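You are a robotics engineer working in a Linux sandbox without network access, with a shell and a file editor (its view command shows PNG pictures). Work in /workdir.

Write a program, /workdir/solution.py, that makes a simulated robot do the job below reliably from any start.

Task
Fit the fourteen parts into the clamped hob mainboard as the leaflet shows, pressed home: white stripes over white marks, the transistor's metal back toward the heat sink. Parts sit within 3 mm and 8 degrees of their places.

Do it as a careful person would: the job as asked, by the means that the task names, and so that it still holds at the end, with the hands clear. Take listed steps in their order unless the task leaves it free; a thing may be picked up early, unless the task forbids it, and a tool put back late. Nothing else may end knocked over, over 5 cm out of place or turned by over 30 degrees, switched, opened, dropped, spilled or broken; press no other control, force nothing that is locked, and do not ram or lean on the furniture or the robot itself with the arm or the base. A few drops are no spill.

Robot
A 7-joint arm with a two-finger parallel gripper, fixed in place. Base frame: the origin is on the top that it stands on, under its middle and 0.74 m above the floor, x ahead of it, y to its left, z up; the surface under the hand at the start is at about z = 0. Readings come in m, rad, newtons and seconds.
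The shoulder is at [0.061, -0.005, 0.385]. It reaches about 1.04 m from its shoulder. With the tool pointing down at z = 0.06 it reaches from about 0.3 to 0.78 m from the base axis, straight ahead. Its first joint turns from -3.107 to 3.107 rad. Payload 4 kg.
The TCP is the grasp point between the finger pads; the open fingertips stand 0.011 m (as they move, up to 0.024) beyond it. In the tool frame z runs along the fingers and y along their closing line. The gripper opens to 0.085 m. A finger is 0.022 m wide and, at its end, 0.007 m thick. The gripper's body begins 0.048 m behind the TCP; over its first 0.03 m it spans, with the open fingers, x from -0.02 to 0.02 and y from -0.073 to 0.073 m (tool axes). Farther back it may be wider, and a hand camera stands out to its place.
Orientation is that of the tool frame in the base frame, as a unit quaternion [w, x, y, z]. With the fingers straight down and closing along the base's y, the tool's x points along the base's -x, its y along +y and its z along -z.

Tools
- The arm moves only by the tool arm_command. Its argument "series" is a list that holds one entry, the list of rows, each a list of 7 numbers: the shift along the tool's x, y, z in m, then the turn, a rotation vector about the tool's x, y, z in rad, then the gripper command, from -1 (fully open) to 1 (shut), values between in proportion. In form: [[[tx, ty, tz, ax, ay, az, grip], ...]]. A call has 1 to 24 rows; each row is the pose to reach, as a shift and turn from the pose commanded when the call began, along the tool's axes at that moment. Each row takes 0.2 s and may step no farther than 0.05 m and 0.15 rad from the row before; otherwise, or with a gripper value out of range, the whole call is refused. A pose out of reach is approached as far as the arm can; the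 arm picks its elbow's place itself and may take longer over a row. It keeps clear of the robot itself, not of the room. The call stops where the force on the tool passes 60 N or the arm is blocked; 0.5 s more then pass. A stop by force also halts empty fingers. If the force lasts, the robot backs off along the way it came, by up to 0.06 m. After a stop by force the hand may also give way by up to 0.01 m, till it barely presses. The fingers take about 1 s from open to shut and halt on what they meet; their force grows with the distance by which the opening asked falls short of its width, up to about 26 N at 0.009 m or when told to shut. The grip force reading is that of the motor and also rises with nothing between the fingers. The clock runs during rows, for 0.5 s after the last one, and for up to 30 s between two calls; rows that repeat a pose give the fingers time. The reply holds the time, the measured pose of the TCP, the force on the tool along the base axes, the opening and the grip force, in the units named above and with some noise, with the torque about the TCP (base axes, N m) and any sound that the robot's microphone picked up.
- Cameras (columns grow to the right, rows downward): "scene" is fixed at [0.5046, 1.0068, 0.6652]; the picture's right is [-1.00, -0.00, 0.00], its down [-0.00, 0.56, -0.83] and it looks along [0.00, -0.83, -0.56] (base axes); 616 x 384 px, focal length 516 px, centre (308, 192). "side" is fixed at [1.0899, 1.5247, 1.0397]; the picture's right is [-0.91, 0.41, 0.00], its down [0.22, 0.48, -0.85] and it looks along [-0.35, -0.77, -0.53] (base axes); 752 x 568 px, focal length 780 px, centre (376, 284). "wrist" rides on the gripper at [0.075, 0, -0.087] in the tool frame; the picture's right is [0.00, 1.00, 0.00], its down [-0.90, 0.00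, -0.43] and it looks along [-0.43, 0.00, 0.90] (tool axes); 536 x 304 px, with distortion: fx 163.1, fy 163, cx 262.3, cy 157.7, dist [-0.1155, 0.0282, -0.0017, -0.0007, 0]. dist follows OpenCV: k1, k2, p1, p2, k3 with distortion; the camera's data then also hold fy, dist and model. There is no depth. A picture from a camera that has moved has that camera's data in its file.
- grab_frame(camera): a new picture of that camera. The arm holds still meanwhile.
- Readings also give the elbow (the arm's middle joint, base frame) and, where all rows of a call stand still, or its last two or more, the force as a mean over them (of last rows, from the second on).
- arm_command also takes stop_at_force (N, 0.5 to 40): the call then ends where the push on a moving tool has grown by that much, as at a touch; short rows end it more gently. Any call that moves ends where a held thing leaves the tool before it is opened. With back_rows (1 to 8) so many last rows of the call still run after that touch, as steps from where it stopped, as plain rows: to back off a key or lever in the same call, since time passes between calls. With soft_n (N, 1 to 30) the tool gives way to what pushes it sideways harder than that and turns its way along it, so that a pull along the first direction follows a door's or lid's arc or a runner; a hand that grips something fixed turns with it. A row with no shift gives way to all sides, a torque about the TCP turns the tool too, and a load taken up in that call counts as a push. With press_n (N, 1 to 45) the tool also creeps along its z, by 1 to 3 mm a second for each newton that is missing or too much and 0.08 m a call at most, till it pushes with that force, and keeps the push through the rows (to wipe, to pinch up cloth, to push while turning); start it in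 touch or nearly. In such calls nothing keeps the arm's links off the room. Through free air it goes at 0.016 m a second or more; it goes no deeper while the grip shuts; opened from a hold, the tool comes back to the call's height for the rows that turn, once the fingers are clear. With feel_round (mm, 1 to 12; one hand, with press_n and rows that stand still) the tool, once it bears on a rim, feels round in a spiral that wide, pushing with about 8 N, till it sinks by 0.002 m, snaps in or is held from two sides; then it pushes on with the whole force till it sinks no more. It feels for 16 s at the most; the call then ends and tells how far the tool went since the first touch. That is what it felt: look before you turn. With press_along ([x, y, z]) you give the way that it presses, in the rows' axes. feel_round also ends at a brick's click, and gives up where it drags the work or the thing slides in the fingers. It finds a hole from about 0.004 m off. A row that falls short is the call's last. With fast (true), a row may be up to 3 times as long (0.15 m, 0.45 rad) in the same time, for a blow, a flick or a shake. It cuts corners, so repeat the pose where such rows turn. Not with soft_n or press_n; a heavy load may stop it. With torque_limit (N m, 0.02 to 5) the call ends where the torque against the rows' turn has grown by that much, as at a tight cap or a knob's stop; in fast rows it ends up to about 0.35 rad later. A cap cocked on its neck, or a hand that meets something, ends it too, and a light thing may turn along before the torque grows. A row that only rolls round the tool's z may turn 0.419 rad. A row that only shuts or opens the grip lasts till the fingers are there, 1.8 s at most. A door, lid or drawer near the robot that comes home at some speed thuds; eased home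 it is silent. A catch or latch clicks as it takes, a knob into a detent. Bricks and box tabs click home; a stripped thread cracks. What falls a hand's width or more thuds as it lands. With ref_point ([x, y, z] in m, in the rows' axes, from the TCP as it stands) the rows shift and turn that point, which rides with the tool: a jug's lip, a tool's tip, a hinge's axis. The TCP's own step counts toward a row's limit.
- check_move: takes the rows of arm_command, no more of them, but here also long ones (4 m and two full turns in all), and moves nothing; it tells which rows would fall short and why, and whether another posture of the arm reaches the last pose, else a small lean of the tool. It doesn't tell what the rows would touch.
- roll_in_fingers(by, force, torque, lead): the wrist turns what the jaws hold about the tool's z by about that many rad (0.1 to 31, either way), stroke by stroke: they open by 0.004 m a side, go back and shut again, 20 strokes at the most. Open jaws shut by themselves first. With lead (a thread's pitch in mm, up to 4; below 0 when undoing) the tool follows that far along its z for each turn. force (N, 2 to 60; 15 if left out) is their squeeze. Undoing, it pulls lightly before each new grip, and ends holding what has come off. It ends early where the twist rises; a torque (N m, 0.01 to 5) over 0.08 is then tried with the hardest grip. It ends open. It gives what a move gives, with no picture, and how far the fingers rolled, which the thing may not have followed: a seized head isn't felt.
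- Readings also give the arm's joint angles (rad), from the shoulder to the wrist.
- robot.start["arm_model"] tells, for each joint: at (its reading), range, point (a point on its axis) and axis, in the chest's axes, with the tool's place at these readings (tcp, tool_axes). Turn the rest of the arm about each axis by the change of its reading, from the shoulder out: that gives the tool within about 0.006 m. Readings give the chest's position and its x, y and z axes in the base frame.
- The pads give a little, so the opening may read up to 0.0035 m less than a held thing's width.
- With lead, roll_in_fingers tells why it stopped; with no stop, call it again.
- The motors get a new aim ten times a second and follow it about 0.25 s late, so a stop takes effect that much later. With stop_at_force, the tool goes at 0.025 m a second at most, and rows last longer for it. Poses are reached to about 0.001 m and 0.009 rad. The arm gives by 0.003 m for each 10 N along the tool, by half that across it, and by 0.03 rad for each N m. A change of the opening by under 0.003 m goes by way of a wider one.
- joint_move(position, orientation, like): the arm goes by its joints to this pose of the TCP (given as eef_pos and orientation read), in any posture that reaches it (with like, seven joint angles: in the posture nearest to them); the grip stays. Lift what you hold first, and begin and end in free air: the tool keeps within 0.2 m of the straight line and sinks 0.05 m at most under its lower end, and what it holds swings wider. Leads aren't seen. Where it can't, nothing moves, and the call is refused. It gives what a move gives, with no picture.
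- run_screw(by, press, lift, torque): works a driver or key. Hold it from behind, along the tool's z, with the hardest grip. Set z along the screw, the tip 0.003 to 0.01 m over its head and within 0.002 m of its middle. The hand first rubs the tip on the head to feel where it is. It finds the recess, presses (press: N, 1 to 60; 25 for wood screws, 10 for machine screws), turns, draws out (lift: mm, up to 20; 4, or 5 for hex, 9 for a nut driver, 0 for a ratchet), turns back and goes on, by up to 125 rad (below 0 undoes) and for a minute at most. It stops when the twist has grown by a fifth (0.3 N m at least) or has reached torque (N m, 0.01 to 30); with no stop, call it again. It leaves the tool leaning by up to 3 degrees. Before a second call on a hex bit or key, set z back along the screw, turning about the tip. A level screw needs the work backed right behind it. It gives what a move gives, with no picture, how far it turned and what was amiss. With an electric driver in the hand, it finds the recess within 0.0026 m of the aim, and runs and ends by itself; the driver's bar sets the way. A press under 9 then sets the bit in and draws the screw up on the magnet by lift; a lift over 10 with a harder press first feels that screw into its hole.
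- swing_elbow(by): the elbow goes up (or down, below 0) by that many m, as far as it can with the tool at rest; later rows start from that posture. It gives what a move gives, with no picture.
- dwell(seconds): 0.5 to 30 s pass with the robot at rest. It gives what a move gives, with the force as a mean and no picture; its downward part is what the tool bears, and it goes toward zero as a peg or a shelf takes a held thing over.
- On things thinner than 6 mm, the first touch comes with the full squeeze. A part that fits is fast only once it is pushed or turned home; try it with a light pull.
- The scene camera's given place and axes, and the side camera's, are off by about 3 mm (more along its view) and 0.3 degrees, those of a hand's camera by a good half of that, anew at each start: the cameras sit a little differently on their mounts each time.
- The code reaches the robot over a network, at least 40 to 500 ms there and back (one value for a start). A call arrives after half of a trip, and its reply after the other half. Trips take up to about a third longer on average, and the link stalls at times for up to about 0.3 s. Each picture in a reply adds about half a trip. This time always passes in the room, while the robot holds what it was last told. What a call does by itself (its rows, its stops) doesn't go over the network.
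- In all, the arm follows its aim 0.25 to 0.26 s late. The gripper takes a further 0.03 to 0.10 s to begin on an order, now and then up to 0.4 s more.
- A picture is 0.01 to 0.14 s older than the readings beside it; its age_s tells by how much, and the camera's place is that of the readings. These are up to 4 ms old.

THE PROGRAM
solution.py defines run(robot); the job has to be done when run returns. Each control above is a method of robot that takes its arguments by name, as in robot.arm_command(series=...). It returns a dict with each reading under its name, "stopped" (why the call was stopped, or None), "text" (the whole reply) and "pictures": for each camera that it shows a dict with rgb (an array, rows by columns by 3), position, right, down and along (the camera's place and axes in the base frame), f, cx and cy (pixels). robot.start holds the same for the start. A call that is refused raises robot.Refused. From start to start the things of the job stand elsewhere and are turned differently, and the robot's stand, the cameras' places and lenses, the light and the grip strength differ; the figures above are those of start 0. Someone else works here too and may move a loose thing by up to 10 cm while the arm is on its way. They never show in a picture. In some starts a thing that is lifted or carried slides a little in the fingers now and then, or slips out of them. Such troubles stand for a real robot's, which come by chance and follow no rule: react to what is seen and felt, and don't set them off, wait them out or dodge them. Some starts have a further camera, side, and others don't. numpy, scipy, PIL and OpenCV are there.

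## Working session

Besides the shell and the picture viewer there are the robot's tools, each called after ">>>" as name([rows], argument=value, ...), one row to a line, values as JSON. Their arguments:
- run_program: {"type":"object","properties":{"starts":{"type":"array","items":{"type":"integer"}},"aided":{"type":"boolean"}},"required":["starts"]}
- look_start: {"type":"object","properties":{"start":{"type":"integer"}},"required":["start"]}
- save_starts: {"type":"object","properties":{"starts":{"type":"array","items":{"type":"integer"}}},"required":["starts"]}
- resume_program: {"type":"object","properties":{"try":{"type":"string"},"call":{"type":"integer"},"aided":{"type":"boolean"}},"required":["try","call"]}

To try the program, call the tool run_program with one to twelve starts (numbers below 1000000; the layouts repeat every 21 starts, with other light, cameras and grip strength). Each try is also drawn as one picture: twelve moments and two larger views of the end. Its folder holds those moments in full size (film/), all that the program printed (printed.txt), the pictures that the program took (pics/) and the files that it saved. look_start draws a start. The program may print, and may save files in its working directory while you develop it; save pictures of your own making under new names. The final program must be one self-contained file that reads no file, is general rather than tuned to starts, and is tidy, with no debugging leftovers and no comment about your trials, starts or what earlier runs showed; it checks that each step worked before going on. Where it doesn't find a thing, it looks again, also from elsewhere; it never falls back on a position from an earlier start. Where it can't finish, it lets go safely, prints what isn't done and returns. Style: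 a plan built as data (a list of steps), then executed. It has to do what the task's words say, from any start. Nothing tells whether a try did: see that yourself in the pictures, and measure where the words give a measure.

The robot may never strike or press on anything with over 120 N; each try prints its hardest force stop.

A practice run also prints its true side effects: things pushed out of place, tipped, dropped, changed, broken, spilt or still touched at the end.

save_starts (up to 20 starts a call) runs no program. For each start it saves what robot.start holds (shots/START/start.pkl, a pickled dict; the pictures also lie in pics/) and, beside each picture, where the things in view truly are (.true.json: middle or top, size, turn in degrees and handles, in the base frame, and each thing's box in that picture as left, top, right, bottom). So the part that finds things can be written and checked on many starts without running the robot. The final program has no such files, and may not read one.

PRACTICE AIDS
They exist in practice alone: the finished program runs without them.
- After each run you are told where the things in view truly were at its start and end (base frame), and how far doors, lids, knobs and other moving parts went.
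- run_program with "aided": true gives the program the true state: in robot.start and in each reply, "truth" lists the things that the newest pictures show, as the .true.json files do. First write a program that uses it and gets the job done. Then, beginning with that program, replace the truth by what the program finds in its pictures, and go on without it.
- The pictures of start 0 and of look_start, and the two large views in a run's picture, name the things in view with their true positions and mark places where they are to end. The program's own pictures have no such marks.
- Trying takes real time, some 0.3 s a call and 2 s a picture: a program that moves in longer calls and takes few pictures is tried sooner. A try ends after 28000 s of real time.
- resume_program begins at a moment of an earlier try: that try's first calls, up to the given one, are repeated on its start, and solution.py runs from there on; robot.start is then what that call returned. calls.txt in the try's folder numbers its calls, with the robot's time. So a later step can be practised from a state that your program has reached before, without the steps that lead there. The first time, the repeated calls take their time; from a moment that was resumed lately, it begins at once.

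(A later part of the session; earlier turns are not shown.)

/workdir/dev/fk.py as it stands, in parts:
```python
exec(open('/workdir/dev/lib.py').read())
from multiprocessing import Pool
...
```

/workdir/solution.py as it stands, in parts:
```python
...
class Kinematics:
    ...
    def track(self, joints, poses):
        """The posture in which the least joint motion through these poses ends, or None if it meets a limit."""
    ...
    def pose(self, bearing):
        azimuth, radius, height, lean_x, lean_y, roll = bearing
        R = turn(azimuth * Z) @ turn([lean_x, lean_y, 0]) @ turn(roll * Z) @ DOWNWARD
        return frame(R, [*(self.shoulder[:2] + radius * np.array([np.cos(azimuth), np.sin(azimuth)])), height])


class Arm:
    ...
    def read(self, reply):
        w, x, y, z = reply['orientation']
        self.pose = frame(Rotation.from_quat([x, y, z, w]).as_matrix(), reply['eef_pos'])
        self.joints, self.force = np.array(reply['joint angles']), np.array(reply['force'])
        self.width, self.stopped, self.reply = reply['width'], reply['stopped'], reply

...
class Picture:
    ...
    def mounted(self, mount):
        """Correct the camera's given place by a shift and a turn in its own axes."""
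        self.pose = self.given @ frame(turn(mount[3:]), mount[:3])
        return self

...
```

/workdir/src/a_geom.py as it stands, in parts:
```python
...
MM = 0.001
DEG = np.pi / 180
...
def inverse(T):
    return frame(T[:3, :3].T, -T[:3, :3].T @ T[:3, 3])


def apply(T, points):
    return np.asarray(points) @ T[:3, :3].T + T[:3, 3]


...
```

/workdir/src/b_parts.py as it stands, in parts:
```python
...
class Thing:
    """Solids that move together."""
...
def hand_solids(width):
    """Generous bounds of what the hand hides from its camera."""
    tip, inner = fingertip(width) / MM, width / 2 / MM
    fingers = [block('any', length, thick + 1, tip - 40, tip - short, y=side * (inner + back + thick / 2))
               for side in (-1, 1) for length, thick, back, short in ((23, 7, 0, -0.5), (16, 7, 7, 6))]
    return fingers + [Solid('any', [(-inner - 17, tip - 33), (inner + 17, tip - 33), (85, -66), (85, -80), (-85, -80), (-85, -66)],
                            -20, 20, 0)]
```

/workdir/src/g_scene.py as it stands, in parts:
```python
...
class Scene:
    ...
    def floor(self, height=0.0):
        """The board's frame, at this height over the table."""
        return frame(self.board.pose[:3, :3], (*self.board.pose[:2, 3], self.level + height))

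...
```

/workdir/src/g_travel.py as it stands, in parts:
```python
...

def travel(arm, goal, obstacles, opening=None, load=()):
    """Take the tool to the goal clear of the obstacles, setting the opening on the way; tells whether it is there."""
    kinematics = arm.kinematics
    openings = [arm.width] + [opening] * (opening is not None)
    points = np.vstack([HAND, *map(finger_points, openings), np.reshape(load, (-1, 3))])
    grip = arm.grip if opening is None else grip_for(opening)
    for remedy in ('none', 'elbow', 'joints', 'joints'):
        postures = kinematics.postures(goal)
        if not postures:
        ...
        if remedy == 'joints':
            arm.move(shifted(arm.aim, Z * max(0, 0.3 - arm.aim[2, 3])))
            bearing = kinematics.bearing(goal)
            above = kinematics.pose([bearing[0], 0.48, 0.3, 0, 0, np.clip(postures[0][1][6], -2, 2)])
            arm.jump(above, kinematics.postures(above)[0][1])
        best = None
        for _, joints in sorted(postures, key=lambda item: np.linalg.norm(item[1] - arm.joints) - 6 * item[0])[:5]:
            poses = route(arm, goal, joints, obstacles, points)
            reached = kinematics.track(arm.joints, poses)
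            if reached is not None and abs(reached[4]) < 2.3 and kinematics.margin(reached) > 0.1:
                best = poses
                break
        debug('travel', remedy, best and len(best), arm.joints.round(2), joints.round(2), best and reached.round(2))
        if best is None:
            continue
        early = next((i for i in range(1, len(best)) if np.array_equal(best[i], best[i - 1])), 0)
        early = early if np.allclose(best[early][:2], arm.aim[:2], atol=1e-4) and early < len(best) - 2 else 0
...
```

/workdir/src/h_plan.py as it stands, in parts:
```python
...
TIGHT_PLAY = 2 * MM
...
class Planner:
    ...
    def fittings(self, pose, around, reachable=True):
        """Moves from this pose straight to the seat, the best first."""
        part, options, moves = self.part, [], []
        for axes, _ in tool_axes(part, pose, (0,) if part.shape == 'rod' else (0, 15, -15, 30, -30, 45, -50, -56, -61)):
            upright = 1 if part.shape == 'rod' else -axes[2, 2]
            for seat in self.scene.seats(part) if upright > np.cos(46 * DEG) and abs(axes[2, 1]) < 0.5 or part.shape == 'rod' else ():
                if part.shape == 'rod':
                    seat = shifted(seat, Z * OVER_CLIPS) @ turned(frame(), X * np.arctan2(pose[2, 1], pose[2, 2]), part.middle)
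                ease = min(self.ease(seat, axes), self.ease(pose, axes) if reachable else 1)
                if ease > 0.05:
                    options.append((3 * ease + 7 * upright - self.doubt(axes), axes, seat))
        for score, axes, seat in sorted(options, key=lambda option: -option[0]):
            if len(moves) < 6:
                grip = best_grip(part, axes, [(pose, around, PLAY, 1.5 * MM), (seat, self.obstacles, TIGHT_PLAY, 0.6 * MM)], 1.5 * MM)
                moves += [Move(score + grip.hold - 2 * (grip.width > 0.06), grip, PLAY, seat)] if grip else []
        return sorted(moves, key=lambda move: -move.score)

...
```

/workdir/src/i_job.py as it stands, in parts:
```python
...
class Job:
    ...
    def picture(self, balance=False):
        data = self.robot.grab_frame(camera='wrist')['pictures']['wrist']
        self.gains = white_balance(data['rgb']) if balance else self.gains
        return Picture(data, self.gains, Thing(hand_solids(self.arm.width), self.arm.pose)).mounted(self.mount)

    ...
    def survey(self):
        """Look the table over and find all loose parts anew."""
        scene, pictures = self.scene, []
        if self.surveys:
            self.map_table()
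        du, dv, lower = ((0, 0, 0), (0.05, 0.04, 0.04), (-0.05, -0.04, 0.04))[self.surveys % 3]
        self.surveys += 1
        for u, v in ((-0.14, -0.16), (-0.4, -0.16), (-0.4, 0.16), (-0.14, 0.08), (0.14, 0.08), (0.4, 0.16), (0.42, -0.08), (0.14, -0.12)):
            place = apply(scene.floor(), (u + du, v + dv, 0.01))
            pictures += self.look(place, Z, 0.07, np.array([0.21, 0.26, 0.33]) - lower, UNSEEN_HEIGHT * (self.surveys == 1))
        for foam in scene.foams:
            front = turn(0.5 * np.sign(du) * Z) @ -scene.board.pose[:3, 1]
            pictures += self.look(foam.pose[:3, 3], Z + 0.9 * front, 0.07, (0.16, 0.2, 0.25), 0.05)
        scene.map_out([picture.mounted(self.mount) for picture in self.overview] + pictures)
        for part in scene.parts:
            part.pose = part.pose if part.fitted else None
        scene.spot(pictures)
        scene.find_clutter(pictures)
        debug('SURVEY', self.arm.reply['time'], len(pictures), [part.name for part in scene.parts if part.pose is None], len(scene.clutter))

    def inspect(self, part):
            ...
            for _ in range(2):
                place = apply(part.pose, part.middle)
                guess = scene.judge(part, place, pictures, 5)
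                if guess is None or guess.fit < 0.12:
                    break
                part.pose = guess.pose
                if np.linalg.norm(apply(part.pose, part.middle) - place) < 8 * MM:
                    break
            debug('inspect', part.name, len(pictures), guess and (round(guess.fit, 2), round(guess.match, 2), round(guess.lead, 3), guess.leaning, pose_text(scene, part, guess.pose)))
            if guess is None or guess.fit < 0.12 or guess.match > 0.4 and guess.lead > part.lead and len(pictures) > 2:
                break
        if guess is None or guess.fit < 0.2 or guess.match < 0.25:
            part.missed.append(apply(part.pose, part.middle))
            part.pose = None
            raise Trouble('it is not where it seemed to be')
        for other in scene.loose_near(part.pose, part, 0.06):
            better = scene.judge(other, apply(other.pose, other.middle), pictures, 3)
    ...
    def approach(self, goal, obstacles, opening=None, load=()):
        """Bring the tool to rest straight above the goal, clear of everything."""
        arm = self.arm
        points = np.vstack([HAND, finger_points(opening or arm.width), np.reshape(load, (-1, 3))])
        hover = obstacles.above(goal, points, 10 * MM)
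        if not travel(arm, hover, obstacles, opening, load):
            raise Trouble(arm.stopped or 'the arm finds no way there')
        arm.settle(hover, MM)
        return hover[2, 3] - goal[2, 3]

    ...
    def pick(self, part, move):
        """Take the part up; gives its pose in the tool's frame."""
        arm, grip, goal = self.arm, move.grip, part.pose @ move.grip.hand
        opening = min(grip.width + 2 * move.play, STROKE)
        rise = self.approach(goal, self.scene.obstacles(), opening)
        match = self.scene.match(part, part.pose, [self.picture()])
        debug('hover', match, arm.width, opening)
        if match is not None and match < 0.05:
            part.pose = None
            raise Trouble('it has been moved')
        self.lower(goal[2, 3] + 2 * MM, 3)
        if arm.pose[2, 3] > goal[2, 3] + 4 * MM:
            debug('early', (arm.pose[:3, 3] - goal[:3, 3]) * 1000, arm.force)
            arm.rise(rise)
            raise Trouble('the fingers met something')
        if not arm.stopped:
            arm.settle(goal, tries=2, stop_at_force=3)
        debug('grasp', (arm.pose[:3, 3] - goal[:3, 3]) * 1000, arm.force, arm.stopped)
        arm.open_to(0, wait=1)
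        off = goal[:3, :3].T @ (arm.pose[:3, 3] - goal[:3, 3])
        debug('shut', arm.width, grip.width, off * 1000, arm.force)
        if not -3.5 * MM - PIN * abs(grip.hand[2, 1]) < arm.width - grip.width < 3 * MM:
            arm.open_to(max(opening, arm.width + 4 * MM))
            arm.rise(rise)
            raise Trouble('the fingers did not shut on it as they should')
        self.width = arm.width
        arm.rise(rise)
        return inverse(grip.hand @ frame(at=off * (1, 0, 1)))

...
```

```bash
cd /workdir && python3 - <<'E'
p='src/h_plan.py'; s=open(p).read()
s=s.replace("(seat, self.obstacles, TIGHT_PLAY, 0.6 * MM)], 1.5 * MM)","(seat, self.obstacles, TIGHT_PLAY, 0.6 * MM)], 1.1 * MM)")
open(p,'w').write(s)
p='src/g_travel.py'; s=open(p).read()
s=s.replace("def travel(arm, goal, obstacles, opening=None, load=()):","def travel(arm, goal, obstacles, opening=None, load=(), onward=()):")
s=s.replace("reached = kinematics.track(arm.joints, poses)","reached = kinematics.track(arm.joints, [*poses, *onward])")
open(p,'w').write(s)
p='src/i_job.py'; s=open(p).read()
s=s.replace("if not travel(arm, hover, obstacles, opening, load):","if not travel(arm, hover, obstacles, opening, load, [goal]):")
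s=s.replace("        self.width = arm.width\n","")
s=s.replace("pose_text(scene, part, guess.pose)))","pose_text(scene, part, guess.pose), truth_text(scene, part, guess.pose)))\n            note('inspect', self, part, pictures)")
s=s.replace("        debug('SURVEY',","        note('survey', self, None, self.overview + pictures)\n        debug('   errors', [(part.name, truth_text(scene, part, part.pose)[:28]) for part in scene.parts if part.pose is not None and truth_off(scene, part) > 0.008])\n        debug('SURVEY',")
s=s.replace("        return Picture(data, self.gains, Thing(hand_solids(self.arm.width), self.arm.pose)).mounted(self.mount)","        return tag(Picture(data, self.gains, Thing(hand_solids(self.arm.width), self.arm.pose)).mounted(self.mount), self)")
open(p,'w').write(s)
p='dev/lib.py'; s=open(p).read()
s+='''
def note(*a): pass
def truth_text(*a): return ''
def truth_off(*a): return 0
def tag(p,j): return p
'''
open(p,'w').write(s)
E
cat > dev/dbg.py <<'E'
import pickle, time, sys, traceback
np.set_printoptions(precision=4,suppress=True,linewidth=200,legacy='1.25')
LOG=[]; NOTES=[]; TRUTH={}
DBG=open('debug.txt','w')
def debug(*a): print('#%d'%len(LOG),*a,file=DBG,flush=True)
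TN={'heat sink':'heat sink','transistor':'power transistor','rectifier':'rectifier module','black capacitor':'black film capacitor','ring choke':'ring choke','transformer':'small transformer','grey capacitor':'grey film capacitor','control card':'control card','relay':'white relay','yellow capacitor':'yellow film capacitor','fuse':'ceramic fuse','buzzer':'buzzer','purple can':'purple can capacitor','blue can':'blue can capacitor'}
def pose_text(scene,part,T): L=inverse(scene.floor())@T; return 'at %s up %s yaw %d'%((apply(L,part.middle)*1000).round(1).tolist(),L[2,:3].round(2).tolist(),np.arctan2(L[1,0],L[0,0])/DEG)
def truth_off(scene,part):
    t=TRUTH.get(TN[part.name]); return 0 if t is None else np.linalg.norm(apply(part.pose,part.centre)-t['centre'])
def truth_text(scene,part,T):
    t=TRUTH.get(TN[part.name])
    if t is None: return ''
    return 'ERR %s dyaw %d tilt %d/%d'%(((apply(T,part.centre)-t['centre'])*1000).round(1).tolist(),(np.arctan2(T[1,0],T[0,0])/DEG-t['yaw']+90)%360-90,np.arccos(np.clip(T[2,2],-1,1))/DEG,t['tilt'])
def tag(p,job): p.call=len(LOG); p.meta=(len(LOG),job.arm.pose.copy(),job.arm.width); return p
def note(kind,job,part,pictures):
    s=job.scene
    NOTES.append(dict(kind=kind,call=len(LOG),part=part and part.name,pics=[p.meta for p in pictures],gains=job.gains,mount=job.mount,board=s.board.pose,level=s.level,table=(s.table.solids[0].outline,s.table.pose),foams=[f.pose for f in s.foams],tall=[t.pose for t in s.tall],wall=s.tall[1].centre,clutter=s.clutter,poses={p.name:(p.pose,p.fitted) for p in s.parts},truth=dict(TRUTH)))
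class Rec:
    def __init__(s,robot):
        s.r=robot; s.start=robot.start; s.Refused=robot.Refused
        for t in s.start.get('truth',[]): TRUTH[t['name']]=t
    def __getattr__(s,name):
        def f(**k):
            try: r=getattr(s.r,name)(**k)
            except s.Refused as e: debug('REFUSED',name,e); raise
            LOG.append((name,k,{a:b for a,b in r.items() if a!='pictures'}))
            for t in r.get('truth',[]): TRUTH[t['name']]=t
            if r.get('stopped') and 'stop_at_force' not in k: debug('STOP',r['stopped'],r['force'])
            if r.get('heard') and r['heard']!='snap': debug('HEARD',r['heard'])
            return r
        return f
E
cat > dev/tail.py <<'E'

_run=run
def run(robot):
    t0=time.time()
    try: _run(Rec(robot))
    except Exception: traceback.print_exc(file=sys.stdout); traceback.print_exc(file=DBG)
    finally:
        pickle.dump((LOG,NOTES),open('log.pkl','wb')); print('cpu',round(time.process_time()),'wall',round(time.time()-t0),'calls',len(LOG))
E
cat > build.sh <<'E'
#!/bin/bash
cd /workdir; cat src/a_geom.py dev/dbg.py $(ls src/[b-z]_*.py) "$@" dev/tail.py > solution.py; python3 -m py_compile solution.py
E
./build.sh; time python3 dev/fk.py 21,2
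```

```text
0 {'jump': 0, 'elbow': 0} heat :s3.9 F3.7 | trans:F2.2 | recti:F2.4 | black:s4.0 F3.3 | ring :F2.6 | trans:F4.2 | grey :F3.4 | contr:F4.0 | relay:F2.9 | yello:s3.9 F2.6 | fuse:F4.1 | buzze:s2.0 F1.2 | purpl:s4.1 F1.1 | blue :s4.1 F1.6
2 {'jump': 4, 'elbow': 10} heat :F4.3 | trans:F3.5 | recti:F3.4 | black:s4.0 F3.3 | ring :F2.6 | trans:F4.1 | grey :F3.4 | contr:F4.0 | relay:F3.8 | yello:s3.9 F2.6 | fuse:F3.5 | buzze:s2.0 F1.0 | purpl:s4.1 F1.1 | blue :s2.6z F2.2
real	0m58.640s
user	1m32.887s
sys	0m0.796s
```

>>> run_program(starts=[0,1,3,5,7,9,10,15], aided=true)

```text
start 0: the program ran to its end; ended at 0 s after 0 calls; force stops 0; side effects: none; picture: runs/010_start0/film.png
truly, at the start (base frame, m): heat sink middle [0.75, 0.443, 0.019], turned -2.0 degrees; power transistor middle [0.759, 0.297, 0.022], turned -135.0 degrees; rectifier module middle [0.315, -0.071, 0.021], turned -117.0 degrees; ring choke middle [0.38, 0.096, 0.008], turned 129.0 degrees; black film capacitor middle [0.691, 0.064, 0.009], turned -149.0 degrees; control card middle [0.35, -0.112, 0.025], turned -117.0 degrees; grey film capacitor middle [0.552, 0.288, 0.01], turned 153.0 degrees; small transformer middle [0.611, -0.029, 0.014], turned -173.0 degrees; ceramic fuse middle [0.352, -0.276, 0.003], turned 44.0 degrees; yellow film capacitor middle [0.75, 0.113, 0.007], turned 43.0 degrees; white relay middle [0.461, -0.117, 0.008], turned -28.0 degrees; blue can capacitor middle [0.654, -0.007, 0.007], turned 160.0 degrees; purple can capacitor middle [0.642, 0.364, 0.006], turned 105.0 degrees; buzzer middle [0.525, -0.108, 0.01], turned 159.0 degrees; leaflet middle [0.728, -0.115, 0.133], turned -134.0 degrees; pink parts block middle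 [0.313, -0.076, 0.012], turned -117.0 degrees
truly, at the end (base frame, m): heat sink middle [0.75, 0.443, 0.019], turned -2.0 degrees; power transistor middle [0.759, 0.297, 0.022], turned -135.0 degrees; rectifier module middle [0.315, -0.071, 0.021], turned -117.0 degrees; ring choke middle [0.38, 0.096, 0.008], turned 129.0 degrees; black film capacitor middle [0.691, 0.064, 0.009], turned -149.0 degrees; control card middle [0.35, -0.112, 0.025], turned -117.0 degrees; grey film capacitor middle [0.552, 0.288, 0.01], turned 153.0 degrees; small transformer middle [0.611, -0.029, 0.014], turned -173.0 degrees; ceramic fuse middle [0.352, -0.276, 0.003], turned 44.0 degrees; yellow film capacitor middle [0.75, 0.113, 0.007], turned 43.0 degrees; white relay middle [0.461, -0.117, 0.008], turned -28.0 degrees; blue can capacitor middle [0.654, -0.007, 0.007], turned 160.0 degrees; purple can capacitor middle [0.642, 0.364, 0.006], turned 105.0 degrees; buzzer middle [0.525, -0.108, 0.01], turned 159.0 degrees; leaflet middle [0.728, -0.115, 0.133], turned -134.0 degrees; pink parts block middle [0.313, -0.076, 0.012], turned -117.0 degrees
Not done: the board is not to be seen
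Not fitted: ['heat sink', 'transistor', 'rectifier', 'black capacitor', 'ring choke', 'transformer', 'grey capacitor', 'control card', 'relay', 'yellow capacitor', 'fuse', 'buzzer', 'purple can', 'blue can']
cpu 7 wall 10 calls 0

start 1: the program ran to its end; ended at 4 s after 1 calls; force stops 0; side effects: none; picture: runs/010_start1/film.png
truly, at the start (base frame, m): heat sink middle [0.689, -0.277, 0.019], turned -113.0 degrees; power transistor middle [0.597, -0.327, 0.022], turned 180.0 degrees; rectifier module middle [0.045, -0.224, 0.021], turned 179.0 degrees; ring choke middle [0.423, -0.259, 0.016], turned 90.0 degrees; black film capacitor middle [0.015, -0.319, 0.009], turned -71.0 degrees; control card middle [0.025, -0.273, 0.025], turned 179.0 degrees; grey film capacitor middle [0.558, -0.474, 0.01], turned 89.0 degrees; small transformer middle [0.328, -0.452, 0.014], turned 31.0 degrees; ceramic fuse middle [0.302, -0.344, 0.023], turned -111.0 degrees; yellow film capacitor middle [0.557, -0.198, 0.007], turned -16.0 degrees; white relay middle [0.075, -0.399, 0.008], turned -172.0 degrees; blue can capacitor middle [0.118, -0.386, 0.007], turned 24.0 degrees; purple can capacitor middle [0.359, -0.121, 0.006], turned -161.0 degrees; buzzer middle [0.14, -0.321, 0.01], turned 143.0 degrees; pink parts block middle [0.535, -0.327, 0.007], turned 180.0 degrees
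truly, at the end (base frame, m): heat sink middle [0.689, -0.277, 0.019], turned -113.0 degrees; power transistor middle [0.597, -0.327, 0.022], turned 180.0 degrees; rectifier module middle [0.045, -0.224, 0.021], turned 179.0 degrees; ring choke middle [0.423, -0.259, 0.016], turned 90.0 degrees; black film capacitor middle [0.015, -0.319, 0.009], turned -71.0 degrees; control card middle [0.025, -0.273, 0.025], turned 179.0 degrees; grey film capacitor middle [0.558, -0.474, 0.01], turned 89.0 degrees; small transformer middle [0.328, -0.452, 0.014], turned 31.0 degrees; ceramic fuse middle [0.302, -0.344, 0.023], turned -111.0 degrees; yellow film capacitor middle [0.557, -0.198, 0.007], turned -16.0 degrees; white relay middle [0.075, -0.399, 0.008], turned -172.0 degrees; blue can capacitor middle [0.118, -0.386, 0.007], turned 24.0 degrees; purple can capacitor middle [0.359, -0.121, 0.006], turned -161.0 degrees; buzzer middle [0.14, -0.321, 0.01], turned 143.0 degrees; pink parts block middle [0.535, -0.327, 0.007], turned 180.0 degrees
Not done: the board is not to be seen
Not fitted: ['heat sink', 'transistor', 'rectifier', 'black capacitor', 'ring choke', 'transformer', 'grey capacitor', 'control card', 'relay', 'yellow capacitor', 'fuse', 'buzzer', 'purple can', 'blue can']
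cpu 8 wall 14 calls 1

start 3: the program ran to its end; ended at 4 s after 1 calls; force stops 0; side effects: none; picture: runs/010_start3/film.png
truly, at the start (base frame, m): heat sink middle [0.476, 0.311, 0.019], turned 158.0 degrees; power transistor middle [0.759, 0.297, 0.022], turned -135.0 degrees; rectifier module middle [0.3, -0.027, 0.021], turned -120.0 degrees; ring choke middle [0.443, 0.193, 0.008], turned 85.0 degrees; black film capacitor middle [0.408, -0.339, 0.009], turned 121.0 degrees; control card middle [0.333, -0.069, 0.025], turned -120.0 degrees; grey film capacitor middle [0.736, 0.136, 0.01], turned 27.0 degrees; small transformer middle [0.559, 0.267, 0.014], turned 22.0 degrees; ceramic fuse middle [0.56, 0.057, 0.023], turned -57.0 degrees; yellow film capacitor middle [0.636, 0.37, 0.007], turned 91.0 degrees; white relay middle [0.356, -0.236, 0.008], turned -111.0 degrees; blue can capacitor middle [0.492, -0.124, 0.007], turned -49.0 degrees; purple can capacitor middle [0.514, 0.227, 0.006], turned -56.0 degrees; buzzer middle [0.469, -0.064, 0.008], turned 38.0 degrees; pink parts block middle [0.716, 0.253, 0.007], turned -135.0 degrees
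truly, at the end (base frame, m): heat sink middle [0.476, 0.311, 0.019], turned 158.0 degrees; power transistor middle [0.759, 0.297, 0.022], turned -135.0 degrees; rectifier module middle [0.3, -0.027, 0.021], turned -120.0 degrees; ring choke middle [0.443, 0.193, 0.008], turned 85.0 degrees; black film capacitor middle [0.408, -0.339, 0.009], turned 121.0 degrees; control card middle [0.333, -0.069, 0.025], turned -120.0 degrees; grey film capacitor middle [0.736, 0.136, 0.01], turned 27.0 degrees; small transformer middle [0.559, 0.267, 0.014], turned 22.0 degrees; ceramic fuse middle [0.56, 0.057, 0.023], turned -57.0 degrees; yellow film capacitor middle [0.636, 0.37, 0.007], turned 91.0 degrees; white relay middle [0.356, -0.236, 0.008], turned -111.0 degrees; blue can capacitor middle [0.492, -0.124, 0.007], turned -49.0 degrees; purple can capacitor middle [0.514, 0.227, 0.006], turned -56.0 degrees; buzzer middle [0.469, -0.064, 0.008], turned 38.0 degrees
Not done: the board is not to be seen
Not fitted: ['heat sink', 'transistor', 'rectifier', 'black capacitor', 'ring choke', 'transformer', 'grey capacitor', 'control card', 'relay', 'yellow capacitor', 'fuse', 'buzzer', 'purple can', 'blue can']
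cpu 8 wall 14 calls 1

start 5: the program ran to its end; ended at 4 s after 1 calls; force stops 0; side effects: none; picture: runs/010_start5/film.png
truly, at the start (base frame, m): heat sink middle [0.649, 0.369, 0.019], turned 127.0 degrees; power transistor middle [0.618, 0.297, 0.022], turned -135.0 degrees; rectifier module middle [0.217, -0.104, 0.021], turned -135.0 degrees; ring choke middle [0.583, 0.134, 0.008], turned -55.0 degrees; black film capacitor middle [0.283, -0.222, 0.009], turned 117.0 degrees; control card middle [0.238, -0.153, 0.025], turned -135.0 degrees; grey film capacitor middle [0.311, 0.332, 0.01], turned -42.0 degrees; small transformer middle [0.811, 0.19, 0.014], turned 99.0 degrees; ceramic fuse middle [0.361, 0.192, 0.003], turned 17.0 degrees; yellow film capacitor middle [0.742, 0.17, 0.007], turned 143.0 degrees; white relay middle [0.314, -0.046, 0.008], turned 58.0 degrees; blue can capacitor middle [0.108, -0.245, 0.007], turned 136.0 degrees; purple can capacitor middle [0.722, 0.231, 0.006], turned -118.0 degrees; buzzer middle [0.369, -0.238, 0.01], turned -153.0 degrees; leaflet middle [0.602, -0.056, 0.133], turned -133.0 degrees; pink parts block middle [0.574, 0.253, 0.007], turned -135.0 degrees
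truly, at the end (base frame, m): heat sink middle [0.649, 0.369, 0.019], turned 127.0 degrees; power transistor middle [0.618, 0.297, 0.022], turned -135.0 degrees; rectifier module middle [0.217, -0.104, 0.021], turned -135.0 degrees; ring choke middle [0.583, 0.134, 0.008], turned -55.0 degrees; black film capacitor middle [0.283, -0.222, 0.009], turned 117.0 degrees; control card middle [0.238, -0.153, 0.025], turned -135.0 degrees; grey film capacitor middle [0.311, 0.332, 0.01], turned -42.0 degrees; small transformer middle [0.811, 0.19, 0.014], turned 99.0 degrees; ceramic fuse middle [0.361, 0.192, 0.003], turned 17.0 degrees; yellow film capacitor middle [0.742, 0.17, 0.007], turned 143.0 degrees; white relay middle [0.314, -0.046, 0.008], turned 58.0 degrees; blue can capacitor middle [0.108, -0.245, 0.007], turned 136.0 degrees; purple can capacitor middle [0.722, 0.231, 0.006], turned -118.0 degrees; buzzer middle [0.369, -0.238, 0.01], turned -153.0 degrees; leaflet middle [0.602, -0.056, 0.133], turned -133.0 degrees; pink parts block middle [0.574, 0.253, 0.007], turned -135.0 degrees
Not done: the board is not to be seen
Not fitted: ['heat sink', 'transistor', 'rectifier', 'black capacitor', 'ring choke', 'transformer', 'grey capacitor', 'control card', 'relay', 'yellow capacitor', 'fuse', 'buzzer', 'purple can', 'blue can']
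cpu 6 wall 13 calls 1

start 7: the program ran to its end; ended at 0 s after 0 calls; force stops 0; side effects: none; picture: runs/010_start7/film.png
truly, at the start (base frame, m): heat sink middle [0.46, -0.337, 0.014], turned -175.0 degrees; power transistor middle [0.497, -0.227, 0.022], turned 180.0 degrees; rectifier module middle [-0.049, -0.208, 0.021], turned 178.0 degrees; ring choke middle [0.51, -0.448, 0.008], turned -163.0 degrees; black film capacitor middle [-0.23, -0.315, 0.009], turned 84.0 degrees; control card middle [-0.071, -0.257, 0.025], turned 178.0 degrees; grey film capacitor middle [0.25, -0.132, 0.01], turned 98.0 degrees; small transformer middle [0.328, -0.266, 0.015], turned 80.0 degrees; ceramic fuse middle [-0.157, -0.32, 0.003], turned -128.0 degrees; yellow film capacitor middle [0.297, -0.043, 0.007], turned 121.0 degrees; white relay middle [0.093, -0.369, 0.008], turned 126.0 degrees; blue can capacitor middle [-0.088, -0.466, 0.007], turned 115.0 degrees; purple can capacitor middle [0.31, -0.346, 0.006], turned -16.0 degrees; buzzer middle [-0.026, -0.317, 0.01], turned -37.0 degrees; leaflet middle [0.191, -0.497, 0.133], turned -180.0 degrees
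truly, at the end (base frame, m): heat sink middle [0.46, -0.337, 0.014], turned -175.0 degrees; power transistor middle [0.497, -0.227, 0.022], turned 180.0 degrees; rectifier module middle [-0.049, -0.208, 0.021], turned 178.0 degrees; ring choke middle [0.51, -0.448, 0.008], turned -163.0 degrees; black film capacitor middle [-0.23, -0.315, 0.009], turned 84.0 degrees; control card middle [-0.071, -0.257, 0.025], turned 178.0 degrees; grey film capacitor middle [0.25, -0.132, 0.01], turned 98.0 degrees; small transformer middle [0.328, -0.266, 0.015], turned 80.0 degrees; ceramic fuse middle [-0.157, -0.32, 0.003], turned -128.0 degrees; yellow film capacitor middle [0.297, -0.043, 0.007], turned 121.0 degrees; white relay middle [0.093, -0.369, 0.008], turned 126.0 degrees; blue can capacitor middle [-0.088, -0.466, 0.007], turned 115.0 degrees; purple can capacitor middle [0.31, -0.346, 0.006], turned -16.0 degrees; buzzer middle [-0.026, -0.317, 0.01], turned -37.0 degrees; leaflet middle [0.191, -0.497, 0.133], turned -180.0 degrees
Not done: the board is not to be seen
Not fitted: ['heat sink', 'transistor', 'rectifier', 'black capacitor', 'ring choke', 'transformer', 'grey capacitor', 'control card', 'relay', 'yellow capacitor', 'fuse', 'buzzer', 'purple can', 'blue can']
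cpu 7 wall 11 calls 0

start 9: the program ran to its end; ended at 4 s after 1 calls; force stops 0; side effects: none; picture: runs/010_start9/film.png
truly, at the start (base frame, m): heat sink middle [0.813, 0.149, 0.019], turned 121.0 degrees; power transistor middle [0.653, 0.372, 0.022], turned -132.0 degrees; rectifier module middle [0.275, -0.025, 0.021], turned -136.0 degrees; ring choke middle [0.509, 0.059, 0.017], turned -135.0 degrees; black film capacitor middle [0.408, -0.041, 0.009], turned 106.0 degrees; control card middle [0.295, -0.075, 0.025], turned -136.0 degrees; grey film capacitor middle [0.641, 0.177, 0.01], turned 135.0 degrees; small transformer middle [0.739, 0.393, 0.014], turned -153.0 degrees; ceramic fuse middle [0.562, 0.105, 0.003], turned -120.0 degrees; yellow film capacitor middle [0.685, 0.206, 0.007], turned 23.0 degrees; white relay middle [0.327, -0.116, 0.008], turned -38.0 degrees; blue can capacitor middle [0.393, -0.086, 0.007], turned -68.0 degrees; purple can capacitor middle [0.484, 0.37, 0.006], turned 105.0 degrees; buzzer middle [0.368, 0.04, 0.01], turned -157.0 degrees; pink parts block middle [0.611, 0.326, 0.007], turned -132.0 degrees
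truly, at the end (base frame, m): heat sink middle [0.813, 0.149, 0.019], turned 121.0 degrees; power transistor middle [0.653, 0.372, 0.022], turned -132.0 degrees; rectifier module middle [0.275, -0.025, 0.021], turned -136.0 degrees; ring choke middle [0.509, 0.059, 0.017], turned -135.0 degrees; black film capacitor middle [0.408, -0.041, 0.009], turned 106.0 degrees; control card middle [0.295, -0.075, 0.025], turned -136.0 degrees; grey film capacitor middle [0.641, 0.177, 0.01], turned 135.0 degrees; small transformer middle [0.739, 0.393, 0.014], turned -153.0 degrees; ceramic fuse middle [0.562, 0.105, 0.003], turned -120.0 degrees; yellow film capacitor middle [0.685, 0.206, 0.007], turned 23.0 degrees; white relay middle [0.327, -0.116, 0.008], turned -38.0 degrees; blue can capacitor middle [0.393, -0.086, 0.007], turned -68.0 degrees; purple can capacitor middle [0.484, 0.37, 0.006], turned 105.0 degrees; buzzer middle [0.368, 0.04, 0.01], turned -157.0 degrees; pink parts block middle [0.611, 0.326, 0.007], turned -132.0 degrees
Not done: the board is not to be seen
Not fitted: ['heat sink', 'transistor', 'rectifier', 'black capacitor', 'ring choke', 'transformer', 'grey capacitor', 'control card', 'relay', 'yellow capacitor', 'fuse', 'buzzer', 'purple can', 'blue can']
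cpu 8 wall 15 calls 1

start 10: the program ran to its end; ended at 5 s after 1 calls; force stops 0; side effects: none; picture: runs/010_start10/film.png
truly, at the start (base frame, m): heat sink middle [0.648, 0.248, 0.023], turned -5.0 degrees; power transistor middle [0.794, 0.301, 0.022], turned -119.0 degrees; rectifier module middle [0.289, -0.072, 0.021], turned -144.0 degrees; ring choke middle [0.438, 0.268, 0.008], turned -66.0 degrees; black film capacitor middle [0.532, -0.071, 0.014], turned 62.0 degrees; control card middle [0.303, -0.124, 0.025], turned -144.0 degrees; grey film capacitor middle [0.648, 0.024, 0.014], turned 127.0 degrees; small transformer middle [0.434, 0.153, 0.014], turned 33.0 degrees; ceramic fuse middle [0.369, -0.276, 0.003], turned -137.0 degrees; yellow film capacitor middle [0.628, -0.005, 0.007], turned -138.0 degrees; white relay middle [0.6, -0.234, 0.008], turned 116.0 degrees; blue can capacitor middle [0.457, -0.121, 0.007], turned 176.0 degrees; purple can capacitor middle [0.576, 0.395, 0.006], turned 88.0 degrees; buzzer middle [0.468, -0.149, 0.01], turned 128.0 degrees; leaflet middle [0.776, -0.063, 0.133], turned -134.0 degrees; pink parts block middle [0.285, -0.075, 0.012], turned -144.0 degrees
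truly, at the end (base frame, m): heat sink middle [0.648, 0.248, 0.023], turned -5.0 degrees; power transistor middle [0.794, 0.301, 0.022], turned -119.0 degrees; rectifier module middle [0.289, -0.072, 0.021], turned -144.0 degrees; ring choke middle [0.438, 0.268, 0.008], turned -66.0 degrees; black film capacitor middle [0.532, -0.071, 0.014], turned 62.0 degrees; control card middle [0.303, -0.124, 0.025], turned -144.0 degrees; grey film capacitor middle [0.648, 0.024, 0.014], turned 127.0 degrees; small transformer middle [0.434, 0.153, 0.014], turned 33.0 degrees; ceramic fuse middle [0.369, -0.276, 0.003], turned -137.0 degrees; yellow film capacitor middle [0.628, -0.005, 0.007], turned -138.0 degrees; white relay middle [0.6, -0.234, 0.008], turned 116.0 degrees; blue can capacitor middle [0.457, -0.121, 0.007], turned 176.0 degrees; purple can capacitor middle [0.576, 0.395, 0.006], turned 88.0 degrees; buzzer middle [0.468, -0.149, 0.01], turned 128.0 degrees; leaflet middle [0.776, -0.063, 0.133], turned -134.0 degrees; pink parts block middle [0.285, -0.075, 0.012], turned -144.0 degrees
Not done: the board is not to be seen
Not fitted: ['heat sink', 'transistor', 'rectifier', 'black capacitor', 'ring choke', 'transformer', 'grey capacitor', 'control card', 'relay', 'yellow capacitor', 'fuse', 'buzzer', 'purple can', 'blue can']
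cpu 8 wall 15 calls 1

start 15: the program ran to its end; ended at 4 s after 1 calls; force stops 0; side effects: none; picture: runs/010_start15/film.png
truly, at the start (base frame, m): heat sink middle [0.345, -0.196, 0.019], turned 38.0 degrees; power transistor middle [0.447, -0.327, 0.022], turned -180.0 degrees; rectifier module middle [-0.12, -0.279, 0.021], turned 176.0 degrees; ring choke middle [0.464, -0.078, 0.008], turned 128.0 degrees; black film capacitor middle [0.014, -0.43, 0.009], turned 177.0 degrees; control card middle [-0.143, -0.327, 0.025], turned 176.0 degrees; grey film capacitor middle [0.234, -0.234, 0.01], turned -4.0 degrees; small transformer middle [0.362, -0.446, 0.014], turned -108.0 degrees; ceramic fuse middle [-0.105, -0.429, 0.003], turned -80.0 degrees; yellow film capacitor middle [0.47, -0.417, 0.014], turned 119.0 degrees; white relay middle [-0.036, -0.389, 0.008], turned 81.0 degrees; blue can capacitor middle [0.167, -0.214, 0.007], turned -57.0 degrees; purple can capacitor middle [0.552, -0.372, 0.006], turned 15.0 degrees; buzzer middle [-0.109, -0.523, 0.01], turned 116.0 degrees; pink parts block middle [0.385, -0.327, 0.007], turned -180.0 degrees
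truly, at the end (base frame, m): heat sink middle [0.345, -0.196, 0.019], turned 38.0 degrees; power transistor middle [0.447, -0.327, 0.022], turned -180.0 degrees; rectifier module middle [-0.12, -0.279, 0.021], turned 176.0 degrees; ring choke middle [0.464, -0.078, 0.008], turned 128.0 degrees; black film capacitor middle [0.014, -0.43, 0.009], turned 177.0 degrees; control card middle [-0.143, -0.327, 0.025], turned 176.0 degrees; grey film capacitor middle [0.234, -0.234, 0.01], turned -4.0 degrees; small transformer middle [0.362, -0.446, 0.014], turned -108.0 degrees; ceramic fuse middle [-0.105, -0.429, 0.003], turned -80.0 degrees; yellow film capacitor middle [0.47, -0.417, 0.014], turned 119.0 degrees; white relay middle [-0.036, -0.389, 0.008], turned 81.0 degrees; blue can capacitor middle [0.167, -0.214, 0.007], turned -57.0 degrees; purple can capacitor middle [0.552, -0.372, 0.006], turned 15.0 degrees; buzzer middle [-0.109, -0.523, 0.01], turned 116.0 degrees; pink parts block middle [0.385, -0.327, 0.007], turned -180.0 degrees
Not done: the board is not to be seen
Not fitted: ['heat sink', 'transistor', 'rectifier', 'black capacitor', 'ring choke', 'transformer', 'grey capacitor', 'control card', 'relay', 'yellow capacitor', 'fuse', 'buzzer', 'purple can', 'blue can']
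cpu 7 wall 13 calls 1
```

```bash
cd /workdir && ls runs | tail -12 && cat runs/010_start0/debug.txt | head -30 && wc -l src/*.py dev/*.py
```

```text
009_start35
009_start38
009_start6
009_start9
010_start0
010_start1
010_start10
010_start15
010_start3
010_start5
010_start7
010_start9
#0 NO VIEW [0.5307 0.0743 0.02  ] [0. 0. 1.]
#0 NO VIEW [0.4399 0.0001 0.    ] [0. 0. 1.]
#0 NO VIEW [ 0.3246 -0.2725  0.    ] [0. 0. 1.]
#0 NO VIEW [ 0.0488 -0.3797  0.    ] [0. 0. 1.]
#0 NO VIEW [0.3246 0.2727 0.    ] [0. 0. 1.]
#0 NO VIEW [0.0488 0.3799 0.    ] [0. 0. 1.]
    89 src/a_geom.py
   199 src/b_parts.py
   185 src/c_arm.py
   125 src/d_world.py
   217 src/e_board.py
   194 src/f_sight.py
   166 src/g_scene.py
   100 src/g_travel.py
   117 src/h_plan.py
   350 src/i_job.py
    25 dev/b0.py
    49 dev/ba0.py
    84 dev/base.py
    75 dev/board.py
    16 dev/c1.py
    31 dev/dbg.py
    31 dev/e1.py
    58 dev/e2.py
    44 dev/e3.py
    25 dev/fake.py
    80 dev/fk.py
    45 dev/kin.py
    48 dev/lay.py
    44 dev/lib.py
    13 dev/m2.py
     5 dev/m3.py
    18 dev/m4.py
    12 dev/mont.py
    16 dev/o1.py
    18 dev/s0.py
     4 dev/s1.py
    12 dev/s2.py
    14 dev/s3.py
    11 dev/t.py
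    12 dev/t1.py
    32 dev/t2.py
    11 dev/t2r.py
    32 dev/t3.py
    20 dev/t4.py
    23 dev/t5.py
    23 dev/t6.py
     3 dev/tags.py
     8 dev/tail.py
   230 dev/x1.py
    49 dev/x2.py
  2963 total
```

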